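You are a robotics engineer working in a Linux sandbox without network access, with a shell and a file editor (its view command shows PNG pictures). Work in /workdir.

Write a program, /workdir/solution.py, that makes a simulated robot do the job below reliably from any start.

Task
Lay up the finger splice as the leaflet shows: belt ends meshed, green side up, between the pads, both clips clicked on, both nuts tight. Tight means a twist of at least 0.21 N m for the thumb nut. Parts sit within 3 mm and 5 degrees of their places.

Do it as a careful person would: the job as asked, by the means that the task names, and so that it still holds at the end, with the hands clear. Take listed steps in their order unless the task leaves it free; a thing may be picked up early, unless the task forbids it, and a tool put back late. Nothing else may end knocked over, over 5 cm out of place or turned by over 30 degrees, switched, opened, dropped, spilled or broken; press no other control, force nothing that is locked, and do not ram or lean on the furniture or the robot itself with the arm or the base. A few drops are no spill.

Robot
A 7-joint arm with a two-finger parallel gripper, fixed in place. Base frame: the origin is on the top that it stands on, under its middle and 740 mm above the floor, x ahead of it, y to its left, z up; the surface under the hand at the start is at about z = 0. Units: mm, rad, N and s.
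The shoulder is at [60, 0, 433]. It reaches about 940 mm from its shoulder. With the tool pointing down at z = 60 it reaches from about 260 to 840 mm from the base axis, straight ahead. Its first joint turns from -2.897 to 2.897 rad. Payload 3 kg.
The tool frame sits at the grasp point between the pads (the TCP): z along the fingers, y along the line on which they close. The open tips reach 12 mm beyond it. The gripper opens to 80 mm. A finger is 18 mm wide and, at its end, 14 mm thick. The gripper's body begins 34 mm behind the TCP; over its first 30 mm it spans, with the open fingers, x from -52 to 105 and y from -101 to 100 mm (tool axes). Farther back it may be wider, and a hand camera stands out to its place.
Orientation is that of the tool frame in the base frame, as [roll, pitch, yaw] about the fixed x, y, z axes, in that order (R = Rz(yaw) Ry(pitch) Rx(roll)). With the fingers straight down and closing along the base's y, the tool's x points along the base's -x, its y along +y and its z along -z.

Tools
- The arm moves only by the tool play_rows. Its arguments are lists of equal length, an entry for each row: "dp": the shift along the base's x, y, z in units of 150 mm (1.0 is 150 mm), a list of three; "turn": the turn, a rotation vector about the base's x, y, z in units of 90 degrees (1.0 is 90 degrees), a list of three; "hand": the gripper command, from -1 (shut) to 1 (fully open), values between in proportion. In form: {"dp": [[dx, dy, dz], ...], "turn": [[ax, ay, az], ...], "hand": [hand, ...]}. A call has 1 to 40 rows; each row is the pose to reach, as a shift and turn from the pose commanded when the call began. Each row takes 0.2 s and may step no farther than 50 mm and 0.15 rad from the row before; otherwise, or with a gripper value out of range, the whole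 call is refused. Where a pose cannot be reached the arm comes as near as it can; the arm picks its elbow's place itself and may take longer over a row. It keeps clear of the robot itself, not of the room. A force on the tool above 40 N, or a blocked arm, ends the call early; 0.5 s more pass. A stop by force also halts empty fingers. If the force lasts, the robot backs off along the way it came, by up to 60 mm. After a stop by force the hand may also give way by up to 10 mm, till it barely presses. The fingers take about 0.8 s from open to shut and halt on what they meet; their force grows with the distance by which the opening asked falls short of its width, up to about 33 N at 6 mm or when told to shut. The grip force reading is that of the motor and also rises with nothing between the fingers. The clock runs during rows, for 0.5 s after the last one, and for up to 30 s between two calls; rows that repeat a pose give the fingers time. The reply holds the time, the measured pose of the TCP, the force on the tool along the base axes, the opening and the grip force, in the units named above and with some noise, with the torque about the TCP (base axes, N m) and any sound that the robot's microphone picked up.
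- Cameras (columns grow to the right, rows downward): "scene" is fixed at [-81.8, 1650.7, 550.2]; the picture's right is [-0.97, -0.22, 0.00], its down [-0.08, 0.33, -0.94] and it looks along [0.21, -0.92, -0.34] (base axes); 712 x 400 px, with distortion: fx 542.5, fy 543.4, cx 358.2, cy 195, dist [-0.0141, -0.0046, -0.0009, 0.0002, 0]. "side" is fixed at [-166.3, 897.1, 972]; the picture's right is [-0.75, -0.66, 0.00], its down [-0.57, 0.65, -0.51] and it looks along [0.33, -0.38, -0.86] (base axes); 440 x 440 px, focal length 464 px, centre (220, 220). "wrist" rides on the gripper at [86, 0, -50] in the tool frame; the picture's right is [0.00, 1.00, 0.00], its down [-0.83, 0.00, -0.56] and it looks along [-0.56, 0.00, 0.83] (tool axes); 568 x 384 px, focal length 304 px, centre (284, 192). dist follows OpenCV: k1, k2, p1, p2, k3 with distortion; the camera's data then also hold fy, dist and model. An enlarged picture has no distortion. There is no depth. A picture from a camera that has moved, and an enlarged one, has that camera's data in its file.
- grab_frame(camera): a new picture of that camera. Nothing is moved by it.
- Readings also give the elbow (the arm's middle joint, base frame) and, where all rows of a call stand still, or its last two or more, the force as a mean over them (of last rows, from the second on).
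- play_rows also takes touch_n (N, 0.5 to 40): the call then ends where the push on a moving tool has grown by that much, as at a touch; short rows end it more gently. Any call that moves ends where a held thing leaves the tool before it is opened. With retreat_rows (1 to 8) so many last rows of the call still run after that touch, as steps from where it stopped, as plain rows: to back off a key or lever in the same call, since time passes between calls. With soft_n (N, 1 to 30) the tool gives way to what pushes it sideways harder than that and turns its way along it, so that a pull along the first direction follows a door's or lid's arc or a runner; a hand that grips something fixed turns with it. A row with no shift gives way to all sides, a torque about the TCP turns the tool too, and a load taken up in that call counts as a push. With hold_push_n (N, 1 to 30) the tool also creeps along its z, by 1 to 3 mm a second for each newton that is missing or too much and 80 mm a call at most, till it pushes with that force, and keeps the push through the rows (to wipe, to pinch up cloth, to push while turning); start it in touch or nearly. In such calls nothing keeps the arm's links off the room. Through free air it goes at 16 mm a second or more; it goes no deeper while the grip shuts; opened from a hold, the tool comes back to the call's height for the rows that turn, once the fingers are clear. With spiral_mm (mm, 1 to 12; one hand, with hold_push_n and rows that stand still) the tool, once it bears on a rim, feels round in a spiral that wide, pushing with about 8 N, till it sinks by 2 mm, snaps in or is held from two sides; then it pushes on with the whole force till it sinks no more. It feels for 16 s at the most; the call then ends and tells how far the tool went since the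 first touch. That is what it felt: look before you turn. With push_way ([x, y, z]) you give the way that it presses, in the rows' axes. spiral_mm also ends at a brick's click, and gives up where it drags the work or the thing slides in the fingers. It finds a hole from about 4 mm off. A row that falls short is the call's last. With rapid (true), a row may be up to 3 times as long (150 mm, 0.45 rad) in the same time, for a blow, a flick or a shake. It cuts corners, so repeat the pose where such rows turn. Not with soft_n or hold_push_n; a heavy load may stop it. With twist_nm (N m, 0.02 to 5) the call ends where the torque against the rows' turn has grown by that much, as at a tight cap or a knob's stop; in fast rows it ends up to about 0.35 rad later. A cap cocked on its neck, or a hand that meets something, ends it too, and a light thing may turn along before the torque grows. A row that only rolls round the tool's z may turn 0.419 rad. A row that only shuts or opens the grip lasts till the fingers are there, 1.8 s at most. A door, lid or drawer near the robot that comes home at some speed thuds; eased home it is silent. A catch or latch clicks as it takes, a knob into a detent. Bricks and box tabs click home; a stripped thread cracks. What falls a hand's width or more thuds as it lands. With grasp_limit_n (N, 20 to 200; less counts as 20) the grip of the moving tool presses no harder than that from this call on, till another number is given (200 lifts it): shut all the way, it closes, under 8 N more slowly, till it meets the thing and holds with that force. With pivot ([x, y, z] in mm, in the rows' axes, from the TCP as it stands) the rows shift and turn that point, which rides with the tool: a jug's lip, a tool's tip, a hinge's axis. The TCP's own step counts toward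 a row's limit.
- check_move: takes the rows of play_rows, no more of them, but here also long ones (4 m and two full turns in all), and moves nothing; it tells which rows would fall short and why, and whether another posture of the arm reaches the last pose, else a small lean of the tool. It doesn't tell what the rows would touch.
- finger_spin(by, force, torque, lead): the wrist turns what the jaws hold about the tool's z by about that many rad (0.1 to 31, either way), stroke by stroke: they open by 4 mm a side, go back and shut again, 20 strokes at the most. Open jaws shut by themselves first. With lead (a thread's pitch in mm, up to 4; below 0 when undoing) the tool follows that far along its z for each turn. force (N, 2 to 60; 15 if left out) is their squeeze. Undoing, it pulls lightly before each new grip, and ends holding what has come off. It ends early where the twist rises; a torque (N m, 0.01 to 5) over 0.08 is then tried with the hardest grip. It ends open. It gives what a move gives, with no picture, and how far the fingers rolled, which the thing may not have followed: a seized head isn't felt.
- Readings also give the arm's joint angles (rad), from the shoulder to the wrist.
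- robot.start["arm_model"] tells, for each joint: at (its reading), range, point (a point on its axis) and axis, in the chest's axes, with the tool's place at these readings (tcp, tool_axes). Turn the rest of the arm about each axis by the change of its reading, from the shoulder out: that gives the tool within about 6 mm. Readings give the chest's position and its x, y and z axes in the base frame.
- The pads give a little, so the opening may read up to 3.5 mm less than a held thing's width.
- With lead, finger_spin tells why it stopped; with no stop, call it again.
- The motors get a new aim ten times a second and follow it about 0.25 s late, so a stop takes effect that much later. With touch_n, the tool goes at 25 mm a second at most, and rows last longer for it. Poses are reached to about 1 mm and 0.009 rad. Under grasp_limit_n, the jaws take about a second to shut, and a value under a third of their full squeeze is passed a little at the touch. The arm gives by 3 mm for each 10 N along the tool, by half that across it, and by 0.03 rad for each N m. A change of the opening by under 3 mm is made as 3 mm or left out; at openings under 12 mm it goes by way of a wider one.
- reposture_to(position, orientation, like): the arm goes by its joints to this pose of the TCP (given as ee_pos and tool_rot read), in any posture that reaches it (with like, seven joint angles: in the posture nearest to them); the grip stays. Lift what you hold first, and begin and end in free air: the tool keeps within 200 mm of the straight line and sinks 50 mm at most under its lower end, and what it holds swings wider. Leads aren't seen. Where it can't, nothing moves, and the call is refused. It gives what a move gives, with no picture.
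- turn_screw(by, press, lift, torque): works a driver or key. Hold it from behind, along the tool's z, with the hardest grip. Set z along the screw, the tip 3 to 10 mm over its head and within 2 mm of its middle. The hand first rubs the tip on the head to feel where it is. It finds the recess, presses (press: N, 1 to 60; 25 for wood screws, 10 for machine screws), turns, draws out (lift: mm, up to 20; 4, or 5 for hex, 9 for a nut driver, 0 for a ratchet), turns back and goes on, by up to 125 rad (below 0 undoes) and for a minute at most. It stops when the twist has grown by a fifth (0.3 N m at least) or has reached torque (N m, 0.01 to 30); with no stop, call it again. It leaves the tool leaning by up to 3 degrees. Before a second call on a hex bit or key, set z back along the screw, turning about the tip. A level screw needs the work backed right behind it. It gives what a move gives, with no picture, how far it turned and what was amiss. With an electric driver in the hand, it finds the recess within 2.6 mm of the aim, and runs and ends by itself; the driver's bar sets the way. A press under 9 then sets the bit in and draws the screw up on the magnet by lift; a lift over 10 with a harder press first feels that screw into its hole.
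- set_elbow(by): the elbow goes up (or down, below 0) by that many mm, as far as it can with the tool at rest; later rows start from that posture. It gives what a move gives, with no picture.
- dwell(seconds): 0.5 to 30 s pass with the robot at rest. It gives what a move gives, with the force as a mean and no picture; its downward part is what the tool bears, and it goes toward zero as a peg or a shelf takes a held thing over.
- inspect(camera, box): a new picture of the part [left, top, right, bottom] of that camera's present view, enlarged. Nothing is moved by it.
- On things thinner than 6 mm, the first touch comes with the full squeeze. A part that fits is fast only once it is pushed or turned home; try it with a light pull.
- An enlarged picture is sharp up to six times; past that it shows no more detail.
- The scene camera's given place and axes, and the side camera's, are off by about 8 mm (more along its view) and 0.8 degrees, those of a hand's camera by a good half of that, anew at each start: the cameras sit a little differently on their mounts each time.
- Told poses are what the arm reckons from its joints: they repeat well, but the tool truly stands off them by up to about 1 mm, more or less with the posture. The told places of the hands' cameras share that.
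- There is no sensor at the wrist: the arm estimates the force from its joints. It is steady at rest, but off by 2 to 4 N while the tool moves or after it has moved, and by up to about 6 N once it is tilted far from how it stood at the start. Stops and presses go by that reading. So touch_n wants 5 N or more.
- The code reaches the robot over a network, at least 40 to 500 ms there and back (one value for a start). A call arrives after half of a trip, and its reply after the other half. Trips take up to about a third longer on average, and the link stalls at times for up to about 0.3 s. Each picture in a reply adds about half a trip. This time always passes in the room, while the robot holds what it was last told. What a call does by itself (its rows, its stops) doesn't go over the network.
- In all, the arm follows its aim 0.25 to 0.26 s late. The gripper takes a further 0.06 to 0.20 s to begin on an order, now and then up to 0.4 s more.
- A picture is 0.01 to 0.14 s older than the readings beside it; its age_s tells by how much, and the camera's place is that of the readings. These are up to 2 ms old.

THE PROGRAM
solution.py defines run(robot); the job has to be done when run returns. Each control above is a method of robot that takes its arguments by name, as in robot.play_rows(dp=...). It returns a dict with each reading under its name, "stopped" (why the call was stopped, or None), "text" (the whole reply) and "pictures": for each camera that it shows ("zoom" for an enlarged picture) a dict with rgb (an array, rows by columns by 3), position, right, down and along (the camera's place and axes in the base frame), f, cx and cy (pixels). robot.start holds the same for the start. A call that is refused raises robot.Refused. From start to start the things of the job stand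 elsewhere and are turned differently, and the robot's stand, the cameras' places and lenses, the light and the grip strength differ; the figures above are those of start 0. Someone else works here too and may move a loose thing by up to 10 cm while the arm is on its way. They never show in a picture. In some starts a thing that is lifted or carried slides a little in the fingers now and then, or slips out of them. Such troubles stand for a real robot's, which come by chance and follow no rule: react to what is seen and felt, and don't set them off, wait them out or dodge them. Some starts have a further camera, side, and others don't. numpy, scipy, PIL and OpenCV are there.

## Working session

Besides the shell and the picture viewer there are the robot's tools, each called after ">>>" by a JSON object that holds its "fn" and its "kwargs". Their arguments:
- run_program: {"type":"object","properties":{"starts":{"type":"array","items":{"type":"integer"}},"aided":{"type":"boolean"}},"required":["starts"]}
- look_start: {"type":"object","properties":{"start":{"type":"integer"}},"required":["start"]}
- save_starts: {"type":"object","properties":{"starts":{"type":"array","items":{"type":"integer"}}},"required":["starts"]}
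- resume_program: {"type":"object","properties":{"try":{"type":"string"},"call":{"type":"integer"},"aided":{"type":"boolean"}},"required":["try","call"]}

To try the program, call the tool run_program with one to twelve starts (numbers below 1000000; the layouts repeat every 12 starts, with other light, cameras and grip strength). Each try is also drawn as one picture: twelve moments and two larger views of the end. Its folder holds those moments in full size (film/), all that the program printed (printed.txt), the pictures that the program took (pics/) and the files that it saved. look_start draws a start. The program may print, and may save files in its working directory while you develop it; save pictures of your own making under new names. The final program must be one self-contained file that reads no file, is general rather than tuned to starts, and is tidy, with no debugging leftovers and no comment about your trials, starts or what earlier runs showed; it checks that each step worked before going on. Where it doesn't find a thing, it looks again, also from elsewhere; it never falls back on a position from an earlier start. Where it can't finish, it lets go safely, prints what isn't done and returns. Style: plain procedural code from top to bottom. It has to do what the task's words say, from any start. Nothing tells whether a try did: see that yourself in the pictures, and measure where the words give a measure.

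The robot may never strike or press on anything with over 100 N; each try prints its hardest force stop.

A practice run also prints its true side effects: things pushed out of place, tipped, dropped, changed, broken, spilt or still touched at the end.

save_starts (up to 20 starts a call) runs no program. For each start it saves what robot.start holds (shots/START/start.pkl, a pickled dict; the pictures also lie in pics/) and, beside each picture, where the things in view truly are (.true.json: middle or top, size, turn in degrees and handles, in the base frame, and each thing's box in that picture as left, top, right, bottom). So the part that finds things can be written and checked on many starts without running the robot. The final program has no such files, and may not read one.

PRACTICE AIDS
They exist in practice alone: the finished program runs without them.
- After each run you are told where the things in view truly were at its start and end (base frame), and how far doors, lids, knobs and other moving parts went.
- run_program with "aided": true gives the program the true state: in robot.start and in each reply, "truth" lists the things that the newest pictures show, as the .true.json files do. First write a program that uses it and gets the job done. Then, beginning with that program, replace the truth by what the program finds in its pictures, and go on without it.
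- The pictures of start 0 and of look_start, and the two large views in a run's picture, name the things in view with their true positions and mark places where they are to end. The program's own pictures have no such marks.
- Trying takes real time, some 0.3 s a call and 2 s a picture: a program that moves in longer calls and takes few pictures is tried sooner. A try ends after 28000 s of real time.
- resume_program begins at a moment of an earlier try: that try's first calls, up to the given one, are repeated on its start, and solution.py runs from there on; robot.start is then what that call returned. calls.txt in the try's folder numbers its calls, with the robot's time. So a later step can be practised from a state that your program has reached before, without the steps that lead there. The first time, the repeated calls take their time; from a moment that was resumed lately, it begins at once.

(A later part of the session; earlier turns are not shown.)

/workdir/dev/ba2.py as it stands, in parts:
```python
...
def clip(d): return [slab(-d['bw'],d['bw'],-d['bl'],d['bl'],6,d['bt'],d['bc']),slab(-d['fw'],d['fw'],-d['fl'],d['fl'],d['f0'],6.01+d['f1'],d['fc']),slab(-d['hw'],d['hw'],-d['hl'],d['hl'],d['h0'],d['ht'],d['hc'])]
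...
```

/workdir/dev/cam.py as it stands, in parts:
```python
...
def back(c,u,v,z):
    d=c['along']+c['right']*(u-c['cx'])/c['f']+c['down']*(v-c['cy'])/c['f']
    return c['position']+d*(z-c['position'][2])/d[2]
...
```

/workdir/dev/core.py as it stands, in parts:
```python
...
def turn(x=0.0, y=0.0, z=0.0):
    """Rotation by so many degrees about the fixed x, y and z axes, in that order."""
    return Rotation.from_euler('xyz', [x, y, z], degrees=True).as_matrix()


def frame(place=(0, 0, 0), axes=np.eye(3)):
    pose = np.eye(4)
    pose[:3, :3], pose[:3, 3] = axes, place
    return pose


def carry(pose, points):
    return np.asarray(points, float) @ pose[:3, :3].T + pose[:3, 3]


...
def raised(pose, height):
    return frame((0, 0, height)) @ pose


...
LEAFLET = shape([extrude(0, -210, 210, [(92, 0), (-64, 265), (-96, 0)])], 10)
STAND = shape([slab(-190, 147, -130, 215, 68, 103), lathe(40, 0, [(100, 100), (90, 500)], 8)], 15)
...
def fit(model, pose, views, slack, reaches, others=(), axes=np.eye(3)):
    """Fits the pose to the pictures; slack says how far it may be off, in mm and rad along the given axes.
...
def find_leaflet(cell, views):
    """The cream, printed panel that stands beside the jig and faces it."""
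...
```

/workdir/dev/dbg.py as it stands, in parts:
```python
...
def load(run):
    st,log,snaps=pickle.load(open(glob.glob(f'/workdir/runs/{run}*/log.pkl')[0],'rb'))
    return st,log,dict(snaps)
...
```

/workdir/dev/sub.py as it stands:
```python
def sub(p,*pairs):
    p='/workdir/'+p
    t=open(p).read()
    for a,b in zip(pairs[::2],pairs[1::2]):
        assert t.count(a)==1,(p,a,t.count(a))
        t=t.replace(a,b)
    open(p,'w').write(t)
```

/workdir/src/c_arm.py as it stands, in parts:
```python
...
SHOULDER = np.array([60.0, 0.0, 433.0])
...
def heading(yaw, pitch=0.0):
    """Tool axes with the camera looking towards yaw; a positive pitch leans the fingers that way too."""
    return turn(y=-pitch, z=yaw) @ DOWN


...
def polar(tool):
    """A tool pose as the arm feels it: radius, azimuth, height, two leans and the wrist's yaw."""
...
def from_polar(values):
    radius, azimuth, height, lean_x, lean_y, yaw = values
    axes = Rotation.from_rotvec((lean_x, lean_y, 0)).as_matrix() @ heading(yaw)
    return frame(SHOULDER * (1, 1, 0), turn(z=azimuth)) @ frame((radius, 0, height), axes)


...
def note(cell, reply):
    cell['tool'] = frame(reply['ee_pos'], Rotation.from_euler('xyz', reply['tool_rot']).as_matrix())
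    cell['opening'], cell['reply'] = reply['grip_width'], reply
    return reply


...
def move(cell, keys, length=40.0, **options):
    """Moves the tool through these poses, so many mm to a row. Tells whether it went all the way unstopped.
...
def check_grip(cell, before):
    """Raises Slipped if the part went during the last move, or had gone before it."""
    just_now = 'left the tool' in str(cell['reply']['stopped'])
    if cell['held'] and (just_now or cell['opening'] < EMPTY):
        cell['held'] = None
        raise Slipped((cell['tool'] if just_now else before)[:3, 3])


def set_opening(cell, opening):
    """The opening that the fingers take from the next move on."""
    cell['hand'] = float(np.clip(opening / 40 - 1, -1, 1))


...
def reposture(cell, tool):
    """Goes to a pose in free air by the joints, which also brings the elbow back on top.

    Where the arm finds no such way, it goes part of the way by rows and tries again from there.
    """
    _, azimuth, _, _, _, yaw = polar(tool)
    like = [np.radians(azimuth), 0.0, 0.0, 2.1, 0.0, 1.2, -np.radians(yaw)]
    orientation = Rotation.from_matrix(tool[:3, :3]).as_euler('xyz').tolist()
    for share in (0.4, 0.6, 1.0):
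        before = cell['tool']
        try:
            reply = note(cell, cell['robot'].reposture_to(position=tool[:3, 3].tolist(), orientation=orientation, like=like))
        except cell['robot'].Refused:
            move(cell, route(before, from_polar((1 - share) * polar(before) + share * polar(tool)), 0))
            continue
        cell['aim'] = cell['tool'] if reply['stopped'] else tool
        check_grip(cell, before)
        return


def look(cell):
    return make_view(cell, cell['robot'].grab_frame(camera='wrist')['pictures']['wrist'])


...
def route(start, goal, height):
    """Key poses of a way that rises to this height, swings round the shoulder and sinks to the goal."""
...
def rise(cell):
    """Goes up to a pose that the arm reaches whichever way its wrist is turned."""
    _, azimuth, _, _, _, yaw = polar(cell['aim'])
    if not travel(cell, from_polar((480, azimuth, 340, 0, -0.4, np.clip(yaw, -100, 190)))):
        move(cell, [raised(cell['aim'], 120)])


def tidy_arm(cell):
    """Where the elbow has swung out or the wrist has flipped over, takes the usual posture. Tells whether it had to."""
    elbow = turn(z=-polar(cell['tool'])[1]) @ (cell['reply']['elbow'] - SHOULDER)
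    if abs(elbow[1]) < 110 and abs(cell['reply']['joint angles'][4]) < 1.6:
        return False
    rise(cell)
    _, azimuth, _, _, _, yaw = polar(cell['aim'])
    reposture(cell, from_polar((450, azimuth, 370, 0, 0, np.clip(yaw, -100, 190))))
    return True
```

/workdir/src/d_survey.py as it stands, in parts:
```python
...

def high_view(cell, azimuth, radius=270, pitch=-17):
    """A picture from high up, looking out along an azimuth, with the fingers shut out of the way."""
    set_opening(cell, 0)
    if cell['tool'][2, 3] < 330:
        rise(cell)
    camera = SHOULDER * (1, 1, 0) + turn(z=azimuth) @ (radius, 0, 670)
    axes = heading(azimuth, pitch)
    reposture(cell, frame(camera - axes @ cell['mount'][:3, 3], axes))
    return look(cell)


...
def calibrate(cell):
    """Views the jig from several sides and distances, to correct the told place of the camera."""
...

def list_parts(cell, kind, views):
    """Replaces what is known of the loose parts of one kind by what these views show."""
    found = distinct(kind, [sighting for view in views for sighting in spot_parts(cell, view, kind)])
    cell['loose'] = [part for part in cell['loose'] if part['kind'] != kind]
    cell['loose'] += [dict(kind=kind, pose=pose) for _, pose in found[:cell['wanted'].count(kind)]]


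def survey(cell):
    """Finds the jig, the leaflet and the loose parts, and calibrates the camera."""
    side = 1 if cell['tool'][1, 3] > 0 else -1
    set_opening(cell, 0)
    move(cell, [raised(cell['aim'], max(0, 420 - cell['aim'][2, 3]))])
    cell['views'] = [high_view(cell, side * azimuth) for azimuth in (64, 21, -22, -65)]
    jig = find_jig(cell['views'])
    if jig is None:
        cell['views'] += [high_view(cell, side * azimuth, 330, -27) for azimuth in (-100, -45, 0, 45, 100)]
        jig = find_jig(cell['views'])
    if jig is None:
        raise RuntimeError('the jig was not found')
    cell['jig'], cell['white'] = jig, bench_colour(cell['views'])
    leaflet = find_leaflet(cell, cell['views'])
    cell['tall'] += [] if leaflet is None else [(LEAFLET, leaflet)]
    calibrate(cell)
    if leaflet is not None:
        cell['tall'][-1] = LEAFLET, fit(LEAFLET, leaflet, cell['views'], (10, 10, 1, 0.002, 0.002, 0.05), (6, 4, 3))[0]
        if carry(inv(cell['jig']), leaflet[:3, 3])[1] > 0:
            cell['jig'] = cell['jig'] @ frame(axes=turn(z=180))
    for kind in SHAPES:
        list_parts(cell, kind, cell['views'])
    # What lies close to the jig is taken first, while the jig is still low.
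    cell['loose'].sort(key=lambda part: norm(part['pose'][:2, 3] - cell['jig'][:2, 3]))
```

```bash
cd /workdir; cat src/f_job.py; cat dev/mk.sh dev/tail.py
```

```text
# ---------------------------------------------------------------- keeping track of the parts

def forget(cell, part):
    cell['loose'] = [other for other in cell['loose'] if other is not part]


def same_way(kind, pose, like):
    """Of the poses that look the same, the one that is turned most like this other one."""
    if kind == 'nut':
        return pose @ frame(axes=turn(z=bearing(inv(pose) @ like[:, 0])))
    return min((pose @ frame(axes=symmetry) for symmetry in SYMMETRIES[kind]), key=lambda same: norm(offset(same, like)[3:]))


def search(cell, kind):
    """Looks for a loose part of this kind from high up, from one place after another."""
    middle = polar(cell['jig'])[1]
    for azimuth, radius, pitch in ((0, 270, -17), (-45, 270, -17), (22, 400, -12), (-22, 400, -12), (45, 270, -17),
                                   (-90, 270, -22), (90, 270, -22), (0, 330, -35), (-55, 330, -35)):
        list_parts(cell, kind, [high_view(cell, np.clip(middle + azimuth, -130, 130), radius, pitch)])
        if any(part['kind'] == kind for part in cell['loose']):
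            return
    raise RuntimeError(f'no {kind} was found')


def find_near(cell, kind, place, seat):
    """Looks from two sides for a part that lies anyhow near this place. Gives the part, or None."""
    tidy_arm(cell)
    set_opening(cell, 0)
    target = np.r_[place[:2], 25]
    guesses = [raised(cell['jig'] @ seat, height) for height in (0, 7, 16, 25)]
    for away, pitch, yaw in itertools.product((270, 380), (-18, 5), (0, 90, 180, -90)):
        middle = aimed_at(cell, target, bearing(target - SHOULDER) + yaw, pitch, away)
        tools = [middle @ frame((0, side, 0)) for side in (-90, 90)]
        if all(strain(tool) < 2 and is_clear((hand_shape(0), tool), fixtures(cell), 15) for tool in tools):
            views = [look(cell) for tool in tools if travel(cell, tool)]
            pose = spot_anyhow(cell, views, kind, guesses) if len(views) == 2 else None
            if pose is not None:
                return dict(kind=kind, pose=same_way(kind, pose, frame(axes=turn(y=90))), views=views)
            if len(views) == 2 and away > 300:
                break
    return None


def look_again(cell, part):
    """Finds the part anew from close by. Tells whether it is in sight; if so, its pose is brought up to date."""
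    kind, view = part['kind'], look(cell)
    if 'views' in part:
        model, others = SHAPES[kind], surroundings(cell, part)
        pose, _ = fit(model, part['pose'], part['views'] + [view], (2, 2, 2, 0.05, 0.05, 0.05), (6, 4, 3, 2), others)
        if fit(model, pose, [view], (0.5, 0.5, 0.5, 0.01, 0.01, 0.01), (2, 2), others)[1] > 0.45:
            part['pose'] = same_way(kind, pose, part['pose'])
            return True
        if is_on_jig(cell, part):
            return False
        del part['views']
    found = [pose for _, pose in spot_parts(cell, view, kind, [part['pose']])]
    found.sort(key=lambda pose: norm(pose[:2, 3] - part['pose'][:2, 3]))
    others = [other for other in cell['loose'] if other['kind'] == kind and other is not part]
    if not found:
        return False
    for other, pose in zip(others, found[1:]):
        other['pose'] = pose
    if len(found) == 1 and others and norm(found[0][:2, 3] - others[0]['pose'][:2, 3]) < 20:
        forget(cell, others[0])
    part['pose'] = same_way(kind, found[0], part['pose'])
    return True


def is_on_jig(cell, part):
    return gap((SHAPES[part['kind']], part['pose']), (JIG, cell['jig'])) < 30 and part['pose'][2, 3] > 18


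def off_seat(cell, part, seat):
    """How far a part is beside its seat, and how far it stands above it at the most."""
    kind, goal = part['kind'], cell['jig'] @ seat
    pose = same_way(kind, part['pose'], goal)
    errors = carry(pose, SHAPES[kind]['corners']) - carry(goal, SHAPES[kind]['corners'])
    beside = norm(errors[:, :2].mean(0)) if kind == 'nut' else norm(errors[:, :2], axis=1).max()
    return beside, np.abs(errors[:, 2]).max()


# ---------------------------------------------------------------- taking a part

def approach(cell, part, seat, tried):
    """Brings the open hand in front of the part, and follows it if it lies otherwise than thought. Gives the grasp."""
    tidy_arm(cell)
    for attempt in range(5):
        set_opening(cell, 80)
        grasp = choose_grasp(cell, part, seat, tried)
        if grasp is None:
            if tidy_arm(cell):
                continue
            return None
        if not travel(cell, backed(grasp['tool'], STAND_OFF)):
            tried.append(grasp['tool'])
            continue
        if not look_again(cell, part):
            return None
        others = sorted(grasps(part['kind'], part['pose'], grasp['twist']), key=lambda other: apart(other['tool'], grasp['tool']))
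        for other in others[:1]:
            if other['width'] == grasp['width'] and apart(other['tool'], grasp['tool']) < 3 + attempt:
                return dict(grasp, tool=other['tool'], pose=other['pose'])
    return None


def grip(cell, part, grasp):
    """Closes in on the part and grips it. Tells whether it is between the fingers."""
    tool = grasp['tool']
    set_opening(cell, grasp['opening'])
    if move(cell, [backed(tool, 60), backed(tool, 24)], 20):
        move(cell, [tool], 4, touch_n=10)
    if apart(cell['tool'], tool) < 2.5:
        work_fingers(cell, 0)
        least, most = (EMPTY, grasp['opening'] - 4) if grasp['rough'] else (grasp['width'] - 5, grasp['width'] + 3)
        if least < cell['opening'] < most:
            cell['held'] = dict(kind=part['kind'], pose=inv(cell['tool']) @ grasp['pose'], width=grasp['width'], origin=tool)
            forget(cell, part)
            return True
        work_fingers(cell, grasp['opening'])
    move(cell, [backed(cell['aim'], 70)], 15)
    return False


def check_hold(cell, view):
    """Measures how the part sits between the fingers. Tells whether it was seen there."""
    held, tool = cell['held'], view['tool']
    model = SQUEEZED_PAD[held['width']] if held['kind'] == 'pad' else SHAPES[held['kind']]
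    best, best_support = fit(model, tool @ held['pose'], [view], (1, 1, 0.15, 0.005, 0.003, 0.02), (6, 4, 2, 2), axes=tool[:3, :3])
    best_support += 0.1
    for sink, swing in ((0, 0), (4, 0), (-3, 0), (8, 0), (0, 15), (0, -15), (4, 15), (4, -15), (3, 35), (3, -35)):
        slipped = raised(tool @ frame(axes=turn(y=swing)) @ held['pose'], -sink)
        pose, support = fit(model, slipped, [view], (3, 1, 2, 0.02, 0.1, 0.02), (9, 6, 4, 2, 2), axes=tool[:3, :3])
        if support > best_support:
            best, best_support = pose, support
        if best_support > 0.85:
            break
    if best_support > 0.65:
        held['pose'] = inv(tool) @ best
    return best_support > 0.65


def let_go(cell, opening):
    """Opens the fingers so far and backs away from the part."""
    cell['held'] = None
    work_fingers(cell, opening)
    move(cell, [backed(cell['aim'], 25), backed(cell['aim'], 70)], 12)


def first_in_reach(cell, tools, height):
    """The first of these tool poses that can be reached from so far above, if need be in another posture; or None."""
    for _ in range(2):
        for tool in tools:
            if in_reach(cell, raised(tool, height), tool):
                return tool
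        if not (tools and tidy_arm(cell)):
            break
    return None


def set_down(cell, seat):
    """Sets the held part down so that it can be taken anew.

    It goes to a spare place, right side up if the grasp allows, or else back to where it was taken from.
    """
    held = cell['held']
    kind = held['kind']
    part = dict(kind=kind, pose=cell['tool'] @ held['pose'])
    tools = []
    for axes in itertools.chain(*ways_to_rest(kind, part['pose'], cell['tool'])):
        options = list(itertools.islice(resting_tools(cell, part, held['pose'], held['width'], axes), 12))
        promising = (tool for tool in options if any(useful_grasps(cell, dict(part, pose=tool @ held['pose']), seat, ('seat', 'right'))))
        tools += list(itertools.islice(promising, 3)) + options[:2]
    tool = first_in_reach(cell, tools + [held['origin']], 45)
    if tool is None or not travel(cell, raised(tool, 45)):
        raise RuntimeError(f'there is no place to set the {kind} down')
    move(cell, [raised(tool, 15)], 15)
    depth = 15 if tool is held['origin'] else underside(kind, cell['aim'] @ held['pose'])
    floor = carry(cell['aim'], hand_shape(round(held['width']))['corners'])[:, 2].min()
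    move(cell, [raised(cell['aim'], -min(depth, floor - 0.5))], 2.5, touch_n=7)
    cell['loose'].insert(0, dict(kind=kind, pose=cell['tool'] @ held['pose']))
    let_go(cell, cell['opening'] + 16)


# ---------------------------------------------------------------- laying a part in

# How high above its seat a part hovers, clear of the guides and pins that it has to pass.
HOVER = {'pad': 25.0, 'belt': 22.0, 'clip': 13.0, 'plate': 30.0, 'nut': 18.0}
# How high above its seat a part may stop and yet be in: a clip has still to be pressed home, a nut to be run down.
PLAY = {'pad': 1.2, 'belt': 1.2, 'clip': 10.5, 'plate': 1.2, 'nut': 11.0}
THREAD_PITCH = 1.25


def local_jig(cell, view, others):
    """The jig's pose as this view shows it, which takes up the arm's own small errors here."""
    pose, support = fit(JIG, cell['jig'], [view], (1, 1, 1, 0.002, 0.002, 0.002), (4, 3, 2, 2), cell['laid'] + others)
    return pose if support > 0.4 else cell['jig']


def line_up(cell, seat, tool):
    """Brings the held part over its seat, by its pose and the jig's in one picture. Gives the tool pose that seats it."""
    held = cell['held']
    kind = held['kind']
    goal = same_way(kind, cell['jig'] @ seat, tool @ held['pose'])
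    seat = inv(cell['jig']) @ goal
    if not travel(cell, raised(tool, max(HOVER[kind], 80 - underside(kind, goal)))):
        return None
    for _ in range(4):
        if not move(cell, [raised(tool, HOVER[kind])], 5, touch_n=12):
            return None
        view = look(cell)
        if not check_hold(cell, view):
            return None
        before, tool = tool, local_jig(cell, view, [(SHAPES[kind], view['tool'] @ held['pose'])]) @ seat @ inv(held['pose'])
        if apart(tool, before) < 2.5:
            return tool
        if next(seated_tools(cell, kind, seat, held['pose'], held['width'], -1.5), None) is None:
            return None
    return None


def lower(cell, tool, hover):
    """Lowers the held part gently till it touches. Gives how high above its seat it stopped."""
    move(cell, [raised(tool, hover), raised(tool, -1.0)], 2.0, touch_n=10)
    return cell['tool'][2, 3] - tool[2, 3]


def lay_in(cell, seat):
    """Lowers the held part into its seat. Gives how high above the seat it rests, or None if it won't go in."""
    held = cell['held']
    kind = held['kind']
    for aside in (0, 0.5, -0.5):
        tool = first_in_reach(cell, list(itertools.islice(seated_tools(cell, kind, seat, held['pose'], held['width'], -1.5), 3)), 55)
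        tool = None if tool is None else line_up(cell, seat, tool)
        if tool is None:
            break
        height = lower(cell, frame(aside * cell['jig'][:3, 1]) @ tool, HOVER[kind])
        if height < PLAY[kind]:
            return height
        move(cell, [raised(tool, HOVER[kind])], 6)
    move(cell, [raised(cell['aim'], max(0, 80 - underside(kind, cell['aim'] @ held['pose'])))], 15)
    return None


def push(cell, force, **options):
    """Presses along the fingers with this force for a moment. Gives the reply's text."""
    reply = note(cell, cell['robot'].play_rows(**as_rows(cell, [cell['aim']] * 10), hold_push_n=force, **options))
    cell['aim'] = cell['tool']
    return reply['text']


def press_clip(cell, height):
    """Pushes the clip down onto its pins; if it stands on their tops, it feels for them. Tells whether it snapped on."""
    heard = cell['reply']['text'] + (push(cell, 15, spiral_mm=2) if height > 5 else '')
    for force in (15, 29):
        if 'snap' not in heard and 'click' not in heard:
            heard += push(cell, force)
    return 'snap' in heard or 'click' in heard


def resists_twist(cell):
    """Turns the nut on with the hardest grip. Tells whether that took more twist than the job asks for."""
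    start = cell['aim']
    work_fingers(cell, 0)
    move(cell, [start @ frame(axes=turn(z=angle)) for angle in range(3, 25, 3)], twist_nm=0.25)
    resisted = 'torque grew' in str(cell['reply']['stopped'])
    move(cell, [start @ frame(axes=turn(z=angle)) for angle in (28, 32, 36, 40)])
    work_fingers(cell, 45)
    move(cell, [start])
    return resisted


def run_nut_down(cell, height):
    """Spins the nut down its stud from this height and tightens it. Tells whether it came tight."""
    cell['held'], seated, wrist = None, raised(cell['tool'], -height), cell['reply']['joint angles'][6]
    to_go = 2 * np.pi * height / THREAD_PITCH
    for _ in range(8):
        reply = note(cell, cell['robot'].finger_spin(by=min(25, to_go + 5), force=20, torque=0.3, lead=THREAD_PITCH))
        cell['aim'] = cell['tool']
        to_go = max(0, to_go - reply.get('fingers rolled', 0))
        work_fingers(cell, 45)
        # The strokes leave the wrist anywhere in its range, and the hand creeps up on a nut that is tight.
        roll = np.degrees(wrist - reply['joint angles'][6])
        way_back = [cell['aim'] @ frame(axes=turn(z=roll * share)) for share in (1 / 3, 2 / 3)]
        move(cell, way_back + [raised(seated, to_go * THREAD_PITCH / (2 * np.pi))])
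        if (to_go == 0 or reply['stopped']) and resists_twist(cell) and resists_twist(cell):
            return True
    return False


def is_seated(cell, kind, seat):
    """Whether one picture shows the part level in its seat."""
    model = SHAPES[kind]
    target = carry(cell['jig'] @ seat, (45 * (kind == 'belt'), 0, 0))
    tool = aimed_at(cell, target, bearing(-cell['aim'][:, 0]), 0, 185)
    if strain(tool) < 3 and is_clear((hand_shape(round(cell['opening'])), tool), fixtures(cell), 8):
        move(cell, [tool], 25)
    view = look(cell)
    goal = local_jig(cell, view, [(model, cell['jig'] @ seat)]) @ seat
    level, level_support = fit(model, goal, [view], (2, 2, 0.05, 0.001, 0.001, 0.03), (5, 3, 2, 2), fixtures(cell))
    askew, askew_support = fit(model, goal, [view], (3, 3, 3, 0.1, 0.1, 0.05), (9, 6, 4, 3, 2), fixtures(cell))
    perched = askew_support > level_support + 0.1 and off_seat(cell, dict(kind=kind, pose=askew), seat)[1] > 4.5
    return level_support > 0.55 and off_seat(cell, dict(kind=kind, pose=level), seat)[0] < 2.5 and not perched


def take_home(cell, part, grasp, seat):
    """Takes the gripped part to its seat, makes it fast there and lets go. Tells whether it is fast.

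    Where the grasp doesn't serve for that, or the part won't go in, it is set down for another grasp.
    """
    kind = part['kind']
    beside, height = off_seat(cell, part, seat)
    if not (kind in ('clip', 'nut') and grasp['final'] and beside < 2.5 and height < PLAY[kind]):
        move(cell, way_out(grasp['tool']), 12)
        height = lay_in(cell, seat) if grasp['final'] and check_hold(cell, look(cell)) else None
    if height is None:
        set_down(cell, seat)
        return False
    fast = press_clip(cell, height) if kind == 'clip' else run_nut_down(cell, height) if kind == 'nut' else True
    let_go(cell, grasp['width'] + (6 if kind == 'pad' else 12))
    return fast


def fit_part(cell, kind, seat):
    """Fetches a part of this kind and fits it. Whenever that goes amiss, it finds the part anew and starts over."""
    tried = []
    for _ in range(16):
        if not any(part['kind'] == kind for part in cell['loose']):
            search(cell, kind)
        part = next(part for part in cell['loose'] if part['kind'] == kind)
        grasp = approach(cell, part, seat, tried)
        fast, place = kind not in ('clip', 'nut'), part['pose'][:3, 3]
        if grasp is not None and grip(cell, part, grasp):
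            try:
                made_fast = take_home(cell, part, grasp, seat)
                if not grasp['final']:
                    continue
                if made_fast and is_seated(cell, kind, seat):
                    return
                fast, place = fast or made_fast, (cell['jig'] @ seat)[:3, 3]
            except Slipped as slip:
                place = slip.args[0]
        else:
            tried = [] if grasp is None else tried + [grasp['tool']]
            forget(cell, part)
        part = find_near(cell, kind, place, seat)
        if part is not None:
            if fast and max(off_seat(cell, part, seat)) < 2.5:
                return
            cell['loose'].insert(len(cell['loose']) if grasp is None and not is_on_jig(cell, part) else 0, part)
    raise RuntimeError(f'the {kind} would not go in')


# ---------------------------------------------------------------- the job

# The leaflet's steps: a name, the kind of part, and its seat in the jig's frame.
STEPS = [
    ('lower pad', 'pad', frame((0, 0, 21))),
    ('left belt end', 'belt', frame((66, 0, 28.5), turn(z=180))),
    ('right belt end', 'belt', frame((-66, 0, 28.5))),
    ('left clip', 'clip', frame((122, 0, 45.5))),
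    ('right clip', 'clip', frame((-122, 0, 45.5))),
    ('upper pad', 'pad', frame((0, 0, 36))),
    ('pressure plate', 'plate', frame((0, 0, 47))),
    ('back nut', 'nut', frame((0, -48, 62))),
    ('front nut', 'nut', frame((0, 48, 62))),
]


def withdraw(cell):
    """Lowers whatever is still held till it touches, lets go of it, and lifts the hand clear."""
    if cell['held']:
        held, cell['held'] = cell['held'], None
        move(cell, [raised(cell['aim'], -underside(held['kind'], cell['aim'] @ held['pose']))], 5, touch_n=7)
        work_fingers(cell, 80)
    move(cell, [backed(cell['aim'], 40), raised(backed(cell['aim'], 40), 60)], 20)


def run(robot):
    cell = dict(robot=robot, hand=1.0, held=None, loose=[], laid=[], tall=[(STAND, np.eye(4))],
                wanted=[kind for _, kind, _ in STEPS])
    note(cell, robot.start)
    picture = robot.start['pictures']['wrist']
    cell['aim'] = cell['tool']
    cell['mount'] = inv(cell['tool']) @ frame(picture['position'], np.c_[picture['right'], picture['down'], picture['along']])
    try:
        survey(cell)
        cell['spare'] = spare_places(cell)
        for _, kind, seat in STEPS:
            fit_part(cell, kind, seat)
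            cell['laid'].append((SHAPES[kind], cell['jig'] @ seat))
            cell['wanted'].remove(kind)
        print('The splice is laid up.')
    except (RuntimeError, robot.Refused) as trouble:
        print(f'Stopped: {trouble}. Not done:', ', '.join(name for name, _, _ in STEPS[len(cell['laid']):]))
    withdraw(cell)
#!/bin/bash
# builds core.py (clean) and solution.py (clean + optional debug tail)
cd /workdir
python3 - "$1" <<'P'
import sys,glob
t='\n\n'.join(open(f).read() for f in sorted(glob.glob('src/*.py')))
open('dev/core.py','w').write(t)
if sys.argv[1]: t+='\n\n'+open('dev/'+sys.argv[1]).read()
open('solution.py','w').write(t)
P
import pickle, time, sys, traceback
np.set_printoptions(precision=2, suppress=True, linewidth=220)
U = np.r_[1, 1, 1, 57.3, 57.3, 57.3]
DBG = dict(lines=[], log=[], t=0, cell=None, snaps=[])
def log(*a):
    s = ' '.join(f'{x:.2f}' if isinstance(x, float) else str(x) for x in a)
    s = ' | '.join(l for l in s.split('\n') if not l.startswith(('chest', 'elbow', 'joint', 'tool_rot', 'time')))
    DBG['lines'].append(f"[{len(DBG['log'])} {DBG['t']:.0f}s] " + s)
def pp(p):
    return None if p is None else f"{np.round(p[:3,3],1)}{np.round(Rotation.from_matrix(p[:3,:3]).as_euler('xyz',degrees=True),1)}"
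class Rec:
    def __init__(self, robot):
        self.robot, self.start, self.Refused = robot, robot.start, robot.Refused
    def __getattr__(self, name):
        def call(**kw):
            try: r = getattr(self.robot, name)(**kw)
            except self.Refused as e:
                log('REFUSED', name, e); DBG['log'].append((name, kw, str(e))); raise
            DBG['log'].append((name, kw, r)); DBG['t'] = r.get('time', DBG['t'])
            if name == 'grab_frame' and DBG['cell']:
                c = DBG['cell']; DBG['snaps'].append((len(DBG['log']), pickle.dumps(light(c))))
            extra = [l for l in r['text'].split('\n') if not l.startswith(('time', 'ee_pos', 'tool_rot', 'ft_', 'grip_', 'grasp_', 'joint', 'elbow', 'chest', 'taken', 'every row', 'mean force', 'stops so far'))]
            if r['stopped'] or extra: log('  !', name, ' / '.join(extra).replace('the force on the tool changed by as much as was asked; the commanded pose now lies on the row', 'TOUCH').replace("'s line, as far along as the tool got", '')[:300], r.get('ft_force', ''))
            return r
        return call
def light(c):
    names = {id(m): k for k, m in dict(SHAPES, STAND=STAND, LEAFLET=LEAFLET).items()}
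    d = {k: v for k, v in c.items() if k not in ('robot', 'views', 'reply')}
    for k in ('tall', 'laid'): d[k] = [(names[id(m)], p) for m, p in d[k]]
    d['loose'] = [{k: v for k, v in p.items() if k != 'views'} for p in d['loose']]
    return d
def trace(name, show):
    f = globals()[name]
    def g(cell, *a, **k):
        DBG['cell'] = cell; t = time.process_time()
        r = f(cell, *a, **k)
        s = show(cell, r, *a)
        if s is not None: log(name, s, f'({time.process_time()-t:.1f}s)' if time.process_time() - t > 3 else '')
        return r
    globals()[name] = g
trace('note', lambda c, r, *a: None)
trace('survey', lambda c, r: f"jig {pp(c['jig'])} mount {pp(c['mount'])} " + ' '.join(f"{p['kind']}{pp(p['pose'])}" for p in c['loose']))
trace('choose_grasp', lambda c, r, part, *a: f"{part['kind']} " + (f"polar {polar(r['tool'])*[1,1,1,57.3,57.3,1]} w {r['width']} open {r['opening']} cost {r['cost']:.1f} final {r['final']}" if r else 'None'))
trace('look_again', lambda c, r, part: f"{r} {pp(part['pose'])}")
trace('travel', lambda c, r, g: None if r else f"FAILED to {pp(g)} at {pp(c['tool'])}")
trace('grip', lambda c, r, *a: f"{r} opening {c['opening']} held {pp(c['held']['pose']) if c['held'] else ''}")
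trace('check_hold', lambda c, r, v: f"{r} {pp(c['held']['pose'])} sup {fit(SQUEEZED_PAD[c['held']['width']] if c['held']['kind'] == 'pad' else SHAPES[c['held']['kind']], v['tool'] @ c['held']['pose'], [v], (.01,)*3+(1e-4,)*3, (2,))[1]:.2f}")
trace('lower', lambda c, r, t, h: f"{c['held']['kind']} {r:.1f} {offset(c['tool'], t) * U}")
trace('is_seated', lambda c, r, *a: f"{r}")
trace('tidy_arm', lambda c, r: 'done' if r else None)
trace('press_clip', lambda c, r, h: f"{r} z {c['tool'][2, 3]:.1f}")
trace('find_near', lambda c, r, k, p, s: f"{k} near {p} -> " + (f"{pp(r['pose'])} in jig {pp(inv(c['jig']) @ r['pose'])} off {np.array(off_seat(c, r, s))}" if r else 'None'))
trace('set_down', lambda c, r, *a: pp(c['loose'][0]['pose']) if c['loose'] else '')
trace('resists_twist', lambda c, r: f'{r}')
trace('search', lambda c, r, k: k)
trace('fit_part', lambda c, r, k, s: f'=========== {k} done')
_fit_part = fit_part
def fit_part(cell, kind, seat):
    pickle.dump(light(cell), open(f"cell_{len(cell['laid'])}.pkl", 'wb'))
    log('STEP', len(cell['laid']), kind)
    return _fit_part(cell, kind, seat)
QUICK = False
if QUICK:
    def run_nut_down(cell, height):
        cell['held'] = None; return True
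    _is_seated = is_seated
    def is_seated(cell, kind, seat): return kind == 'nut' or _is_seated(cell, kind, seat)
DROPS = False
if DROPS:
    # practice only: opens the fingers at a random moment of some carries
    _move, _grip = move, grip
    def grip(cell, part, grasp):
        r = _grip(cell, part, grasp)
        rng = DBG.setdefault('rng', np.random.default_rng(int(abs(cell['jig'][0, 3]) * 1000)))
        n = DBG.setdefault('drops', {}); k = len(cell['laid'])
        DBG['drop'] = rng.uniform(0, 1) if r and grasp['final'] and n.get(k, 0) < 1 else None
        return r
    def move(cell, keys, *a, **k):
        if cell['held'] and DBG.get('drop') is not None and not k and len(keys) > 2:
            P = spaced([cell['aim']] + keys, 5)
            near = [i for i, p in enumerate(P) if norm(p[:2, 3] - P[-1][:2, 3]) < 150]
            if norm(P[-1][:2, 3] - cell['jig'][:2, 3]) < 140:
                i = near[int(DBG['drop'] * len(near))]; DBG['drop'] = None; DBG['drops'][len(cell['laid'])] = 1
                _move(cell, P[:i + 1][::-1][::8][::-1])
                w = cell['held']['width']; h, cell['held'] = cell['held'], None
                log('FORCED DROP at', pp(inv(cell['jig']) @ cell['tool'] @ h['pose']))
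                work_fingers(cell, w + 20); work_fingers(cell, 0); cell['held'] = h
                return _move(cell, [cell['aim']])
        return _move(cell, keys, *a, **k)
RESUME = None
if RESUME:
    def survey(cell):
        c = pickle.load(open(RESUME, 'rb')); M = dict(SHAPES, STAND=STAND, LEAFLET=LEAFLET)
        for k in ('tall', 'laid'): c[k] = [(M[m], p) for m, p in c[k]]
        cell.update(c); cell['views'] = []
        STEPS[:] = STEPS[len(cell['laid']):]
    def spare_places(cell): return cell['spare']
real_run = run
def run(robot):
    try:
        real_run(Rec(robot))
    except Exception:
        log(traceback.format_exc()); print(traceback.format_exc()[-600:])
    finally:
        open('trace.txt', 'w').write('\n'.join(DBG['lines']) + '\n')
        pickle.dump((robot.start, DBG['log'], DBG['snaps']), open('log.pkl', 'wb'))
```

```bash
cd /workdir; tail -40 solution.py; ls runs | tail -20; cat runs/034*/printed.txt | head -60
```

```text
    picture = robot.start['pictures']['wrist']
    cell['aim'] = cell['tool']
    cell['mount'] = inv(cell['tool']) @ frame(picture['position'], np.c_[picture['right'], picture['down'], picture['along']])
    try:
        survey(cell)
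        cell['spare'] = spare_places(cell)
        for _, kind, seat in STEPS:
            fit_part(cell, kind, seat)
            cell['laid'].append((SHAPES[kind], cell['jig'] @ seat))
            cell['wanted'].remove(kind)
        print('The splice is laid up.')
    except (RuntimeError, robot.Refused) as trouble:
        print(f'Stopped: {trouble}. Not done:', ', '.join(name for name, _, _ in STEPS[len(cell['laid']):]))
    withdraw(cell)

def run(robot):
    cell = dict(robot=robot, hand=1.0, held=None, loose=[], laid=[], tall=[(STAND, np.eye(4))])
    note(cell, robot.start)
    picture = robot.start['pictures']['wrist']
    cell['aim'] = cell['tool']
    cell['mount'] = inv(cell['tool']) @ frame(picture['position'], np.c_[picture['right'], picture['down'], picture['along']])
    def st(s): print(s, np.round(polar(cell['tool'])[[0,1,2,5]]), np.round(cell['reply']['joint angles'],2), np.round(cell['reply']['elbow']), cell['reply']['stopped'], 'short' in cell['reply']['text'])
    st('start')
    _, az, z, _, _, yaw = polar(cell['aim'])
    def tryit(name, v, like):
        tool = from_polar(v)
        kw = dict(like=[np.radians(v[1]), 0.0, 0.0, 2.1, 0.0, 1.2, -np.radians(v[5])]) if like else {}
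        try:
            note(cell, robot.reposture_to(position=tool[:3, 3].tolist(), orientation=Rotation.from_matrix(tool[:3, :3]).as_euler('xyz').tolist(), **kw))
            cell['aim'] = tool
            st(name); return True
        except robot.Refused as e: print(name, 'refused')
    cell['jig'] = frame((0, 0, -500))
    yaw = polar(cell['aim'])[5]
    move(cell, [raised(cell['aim'], 420 - z)]); st('up')
    for a in (113, 135, 165, 195, 225, 255):
        yaw = min(0, yaw + 30 * (a > 113))
        move(cell, [from_polar((480, a, 420, 0, 0, yaw))]); st(a)
        if a > 150 and any(tryit(f'rep {b}', (338, b, 598, 0, 0.297, 0), 1) for b in (21, -22, -65)): break
    high_view(cell, -65); st('view')
027_start7
027_start9
028_start10
028_start11
028_start24
028_start31
028_start5
028_start6
028_start7
028_start8
029_start43
029_start55
029_start67
029_start7
030_start7
031_start7
032_start7
033_start7
034_start7
tmp
start [ 355.  113.  301. -113.] [ 0.85 -0.89  1.22  2.76  0.98  1.06  1.27] [-148. -121.  653.] None False
up [ 354.  113.  420. -113.] [ 0.87 -1.06  0.94  2.61  0.79  1.41  1.3 ] [-154. -149.  630.] None False
113 [ 480.  113.  420. -113.] [ 0.34 -1.21  1.22  2.21  1.07  1.62  1.19] [-235.  -21.  571.] None False
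135 [480. 135. 420. -83.] [ 0.73 -1.18  1.23  2.22  1.06  1.59  0.68] [-202. -131.  578.] None False
165 [480. 165. 420. -53.] [ 1.25 -1.2   1.22  2.22  1.07  1.61  0.15] [-104. -245.  573.] None False
rep 21 refused
rep -22 [338. -22. 598.   0.] [-0.39 -0.48  0.    2.08  0.    1.83 -0.01] [ -6.  28. 752.] None False
view [338. -65. 597.   0.] [-1.16 -0.48  0.01  2.08  0.    1.84 -0.01] [ 32.  65. 752.] None False
```

```bash
cd /workdir; ls shots; python3 - <<'P'
import pickle,glob,numpy as np
for f in sorted(glob.glob('shots/*/start.pkl'), key=lambda f:int(f.split('/')[1])):
    s=pickle.load(open(f,'rb'))
    print(f.split('/')[1], np.round(s['ee_pos']), np.round(s['tool_rot'],2), np.round(s['joint angles'],2), np.round(s['elbow']))
P
```

```text
0
1
10
11
2
3
4
5
6
7
8
9
0 [273. 325. 288.] [-3.14  0.   -3.14] [ 0.96 -0.22  0.04  2.74  0.01  0.62  0.98] [ 63.  10. 759.]
1 [517.   2. 359.] [3.14 0.   3.14] [-0.01 -0.18  0.02  2.47  0.    0.85  0.  ] [ 86.   1. 759.]
2 [483. -47. 336.] [-3.14  0.   -3.14] [ 0.01 -0.23 -0.12  2.59 -0.04  0.78 -0.08] [ 68. -10. 759.]
3 [539. 104. 317.] [ 3.14  0.   -3.14] [ 0.21 -0.01  0.    2.4   0.    0.75  0.21] [139.  17. 750.]
4 [365. 321. 332.] [ 3.14  0.   -3.14] [ 0.78 -0.17  0.04  2.54  0.01  0.77  0.81] [ 78.  22. 758.]
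5 [421. 347. 302.] [-3.14  0.    3.14] [ 0.77  0.05 -0.    2.37  0.    0.72  0.77] [131.  68. 744.]
6 [ 491. -222.  312.] [3.14 0.   3.14] [-0.46 -0.01 -0.01  2.42  0.    0.73 -0.48] [130. -36. 750.]
7 [-80. 326. 301.] [ 3.14  0.   -3.14] [ 0.85 -0.89  1.22  2.76  0.98  1.06  1.27] [-148. -121.  653.]
8 [371. 392. 336.] [ 3.14  0.   -3.14] [ 0.89 -0.01  0.01  2.35  0.    0.8   0.9 ] [109.  62. 750.]
9 [483.  52. 293.] [-3.14  0.   -3.14] [ 0.08 -0.13  0.05  2.63  0.01  0.64  0.12] [101.   7. 757.]
10 [502. 167. 296.] [3.14 0.   3.14] [ 0.36 -0.01 -0.    2.48  0.    0.67  0.36] [134.  28. 750.]
11 [476.  95. 307.] [3.14 0.   3.14] [ 0.18 -0.16  0.04  2.62  0.01  0.69  0.22] [ 89.   9. 758.]
```

```bash
cd /workdir; cat dev/dbg.py; cat dev/sub.py; ls runs/026_start24 runs/028_start11; python3 - <<'P'
import json,glob
for s in (11,0):
    for f in glob.glob(f'/workdir/shots/{s}/pics/*scene*.true.json'):
        d=json.load(open(f))
        for t in (d if isinstance(d,list) else d.get('things',d)):
            if 'leaf' in json.dumps(t): print(s,t)
P
```

```text
import sys,glob,pickle,time; sys.path.insert(0,'/workdir/dev')
import core
from core import *
import cam
np.set_printoptions(precision=2,suppress=True,linewidth=200)
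U=core.U=np.r_[1,1,1,57.3,57.3,57.3]
core.log=lambda *a:None
def pp(p): return None if p is None else f"{np.round(p[:3,3],1)}{np.round(Rotation.from_matrix(p[:3,:3]).as_euler('xyz',degrees=True),1)}"
def load(run):
    st,log,snaps=pickle.load(open(glob.glob(f'/workdir/runs/{run}*/log.pkl')[0],'rb'))
    return st,log,dict(snaps)
def snap(L,n):
    st,log,snaps=L
    c=pickle.loads(snaps[n]);M=dict(SHAPES,STAND=STAND,LEAFLET=LEAFLET)
    for k in('tall','laid'): c[k]=[(M[m],p) for m,p in c[k]]
    return c,make_view(c,log[n-1][2]['pictures']['wrist'])
def draw(v,things,k=1,box=None,others=()):
    im=cv2.resize(v['rgb'].astype(np.uint8),None,fx=k,fy=k,interpolation=cv2.INTER_CUBIC)
    for m,p in things:
        for u in project(v,visible_edges(m,p,v,others)[0])*k: im[int(u[1]):int(u[1])+1+(k>2),int(u[0]):int(u[0])+1+(k>2)]=(0,0,255) if m is not JIG else (255,0,255)
    if box: im=im[int(box[1]*k):int(box[3]*k),int(box[0]*k):int(box[2]*k)]
    return im
def show(ims,n=2,scale=1): cam.montage(ims,'/workdir/pics/m.png',n,scale)
def sub(p,*pairs):
    p='/workdir/'+p
    t=open(p).read()
    for a,b in zip(pairs[::2],pairs[1::2]):
        assert t.count(a)==1,(p,a,t.count(a))
        t=t.replace(a,b)
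    open(p,'w').write(t)
runs/026_start24:
calls.txt
cell_0.pkl
cell_1.pkl
cell_2.pkl
cell_3.pkl
cell_4.pkl
cell_5.pkl
film
film.png
log.pkl
pics
printed.txt
solution.py
trace.txt

runs/028_start11:
calls.txt
cell_0.pkl
cell_1.pkl
cell_2.pkl
cell_3.pkl
cell_4.pkl
cell_5.pkl
cell_6.pkl
cell_7.pkl
cell_8.pkl
film
film.png
log.pkl
pics
printed.txt
solution.py
trace.txt
0 {'name': 'leaflet', 'centre': [567.0, 428.0, 133.0], 'size': [420.0, 193.0, 265.0], 'yaw': -101.0, 'tilt': 0, 'foot_top_z': [0.0, 265.0], 'box': [133, 101, 296, 257]}
```

```bash
cd /workdir; python3 - <<'P'
import sys; sys.path.insert(0,'dev')
from sub import sub
sub('src/c_arm.py',
'''    """Goes to a pose in free air by the joints, which also brings the elbow back on top.

    Where the arm finds no such way, it goes part of the way by rows and tries again from there.
    """
    _, azimuth, _, _, _, yaw = polar(tool)
    like = [np.radians(azimuth), 0.0, 0.0, 2.1, 0.0, 1.2, -np.radians(yaw)]
    orientation = Rotation.from_matrix(tool[:3, :3]).as_euler('xyz').tolist()
    for share in (0.4, 0.6, 1.0):
        before = cell['tool']
        try:
            reply = note(cell, cell['robot'].reposture_to(position=tool[:3, 3].tolist(), orientation=orientation, like=like))
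        except cell['robot'].Refused:
            move(cell, route(before, from_polar((1 - share) * polar(before) + share * polar(tool)), 0))
            continue
        cell['aim'] = cell['tool'] if reply['stopped'] else tool
        check_grip(cell, before)
        return
''',
'''    """Goes to a pose in free air by the joints, which also brings the elbow back on top. Tells whether it could."""
    _, azimuth, _, _, _, yaw = polar(tool)
    like = [np.radians(azimuth), 0.0, 0.0, 2.1, 0.0, 1.2, -np.radians(yaw)]
    before, orientation = cell['tool'], Rotation.from_matrix(tool[:3, :3]).as_euler('xyz').tolist()
    try:
        reply = note(cell, cell['robot'].reposture_to(position=tool[:3, 3].tolist(), orientation=orientation, like=like))
    except cell['robot'].Refused:
        return False
    cell['aim'] = cell['tool'] if reply['stopped'] else tool
    check_grip(cell, before)
    return True
''',
'''    """Where the elbow has swung out or the wrist has flipped over, takes the usual posture. Tells whether it had to."""''',
'''    """Where the elbow has swung out or the wrist has flipped over, takes the usual posture. Tells whether it did."""''',
'''    reposture(cell, from_polar((450, azimuth, 370, 0, 0, np.clip(yaw, -100, 190))))
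    return True''',
'''    return reposture(cell, from_polar((450, azimuth, 400, 0, 0, np.clip(yaw, -100, 190))))''',
'''(480, azimuth, 340, 0, -0.4,''', '''(480, azimuth, 370, 0, -0.4,''')
sub('src/d_survey.py',
'''def high_view(cell, azimuth, radius=270, pitch=-17):
    """A picture from high up, looking out along an azimuth, with the fingers shut out of the way."""
    set_opening(cell, 0)
    if cell['tool'][2, 3] < 330:
        rise(cell)
    camera = SHOULDER * (1, 1, 0) + turn(z=azimuth) @ (radius, 0, 670)
    axes = heading(azimuth, pitch)
    reposture(cell, frame(camera - axes @ cell['mount'][:3, 3], axes))
    return look(cell)
''',
'''def high_pose(cell, azimuth, radius=270, pitch=-17):
    """The tool pose in which the camera looks out from high up along an azimuth."""
    camera = SHOULDER * (1, 1, 0) + turn(z=azimuth) @ (radius, 0, 670)
    axes = heading(azimuth, pitch)
    return frame(camera - axes @ cell['mount'][:3, 3], axes)


def high_view(cell, *where):
    """A picture from such a pose, with the fingers shut out of the way."""
    set_opening(cell, 0)
    if not reposture(cell, high_pose(cell, *where)):
        move(cell, route(cell['aim'], high_pose(cell, *where), 0))
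    return look(cell)


def come_free(cell, side):
    """Takes the usual posture high over the bench. An arm that is hooked round its stand first swings on past it."""
    _, azimuth, height, _, _, yaw = polar(cell['aim'])
    set_opening(cell, 0)
    move(cell, [raised(cell['aim'], max(0, 420 - height))])
    for swing in range(0, 151, 25):
        if any(reposture(cell, high_pose(cell, side * goal)) for goal in (64, -22, -65)):
            return
        move(cell, [from_polar((480, azimuth + side * swing, 420, 0, 0, yaw * (1 - swing / 150)))])
    raise RuntimeError('the arm found no way over the bench')
''',
'''    set_opening(cell, 0)
    move(cell, [raised(cell['aim'], max(0, 420 - cell['aim'][2, 3]))])
    cell['views'] =''',
'''    come_free(cell, side)
    cell['views'] =''',
'''    leaflet = find_leaflet(cell, cell['views'])
    cell['tall'] += [] if leaflet is None else [(LEAFLET, leaflet)]
    calibrate(cell)
    if leaflet is not None:
        cell['tall'][-1] = LEAFLET, fit(LEAFLET, leaflet, cell['views'], (10, 10, 1, 0.002, 0.002, 0.05), (6, 4, 3))[0]
        if carry(inv(cell['jig']), leaflet[:3, 3])[1] > 0:
            cell['jig'] = cell['jig'] @ frame(axes=turn(z=180))
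''',
'''    place_leaflet(cell)
    calibrate(cell)
    place_leaflet(cell)
''',
'''def list_parts(''',
'''def place_leaflet(cell):
    """Notes where the leaflet stands, and takes the side of the jig that faces it for the back."""
    leaflet = find_leaflet(cell, cell['views'])
    if leaflet is not None:
        cell['tall'] = [(STAND, np.eye(4)), (LEAFLET, leaflet)]
        if carry(inv(cell['jig']), leaflet[:3, 3])[1] > 0:
            cell['jig'] = cell['jig'] @ frame(axes=turn(z=180))


def list_parts(''')
sub('src/f_job.py',
'''    middle = polar(cell['jig'])[1]
    for azimuth''', '''    middle = polar(cell['jig'])[1]
    rise(cell)
    for azimuth''',
'np.clip(middle + azimuth, -130, 130)', 'np.clip(middle + azimuth, -105, 105)')
P
grep -n "def calibrate" -A18 src/d_survey.py | head -30; for r in 026_start24 026_start25 026_start26 026_start27; do grep survey runs/$r/trace.txt | cut -c1-150; done
```

```text
58:def calibrate(cell):
59-    """Views the jig from several sides and distances, to correct the told place of the camera."""
60-    told_mount, sightings = cell['mount'], []
61-    for x, y, yaw, pitch, away in ((0, 0, 0, -30, 420), (0, 30, 90, -10, 300), (-40, 0, 150, 10, 260), (60, 0, 90, -25, 170),
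62-                                   (0, -30, -80, -30, 330), (-50, 0, -90, 5, 170), (0, 0, 0, 0, 200)):
63-        tool = aimed_at(cell, carry(cell['jig'], (x, y, 25)), bearing(cell['jig'][:, 0]) + yaw, pitch, away)
64-        if strain(tool) < 2 and is_clear((hand_shape(0), tool), fixtures(cell), 15) and travel(cell, tool):
65-            view = look(cell)
66-            sightings += sight_jig(cell, view, (24, 12, 40) if len(sightings) < 3 else (8, 16))
67-            solve_mount(cell, told_mount, sightings)
68-            cell['views'] += [view] if away > 250 else []
69-    if len(sightings) < 3:
70-        raise RuntimeError('the jig could not be measured')
71-    for view in cell['views']:
72-        view['pose'] = view['tool'] @ cell['mount']
73-
74-
75-def place_leaflet(cell):
76-    """Notes where the leaflet stands, and takes the side of the jig that faces it for the back."""
[25 49s] survey jig [229.7 449.7  -0. ][-0.  -0.  90.1] mount [ 84.2  -2.  -46.1][-34.5  -0.1  89.6] pad[239.3  46.5   5. ][  0.   -0.  158.8] pad[130
[24 46s] survey jig [481.7 225.9  -0.7][-0.1 -0.2 45.1] mount [ 83.8   4.8 -47.7][-34.   -0.4  89.9] pad[320.7  10.3   5. ][-0.  -0.  72.6] pad[287.9 
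[24 44s] survey jig [480.6 155.5   0.4][-0.  -0.  45.1] mount [ 89.3  -2.3 -54.3][-34.5   0.   90.3] pad[238.2  19.7   5.1][ 0.   0.1 48.3] pad[276.5 
[24 47s] survey jig [480.5 154.8  -0.3][-0.1 -0.  45.2] mount [ 92.   4. -50.][-34.    0.1  89.7] pad[242.9 126.8   5. ][-0.   0.  17.6] pad[185.8 -52
```

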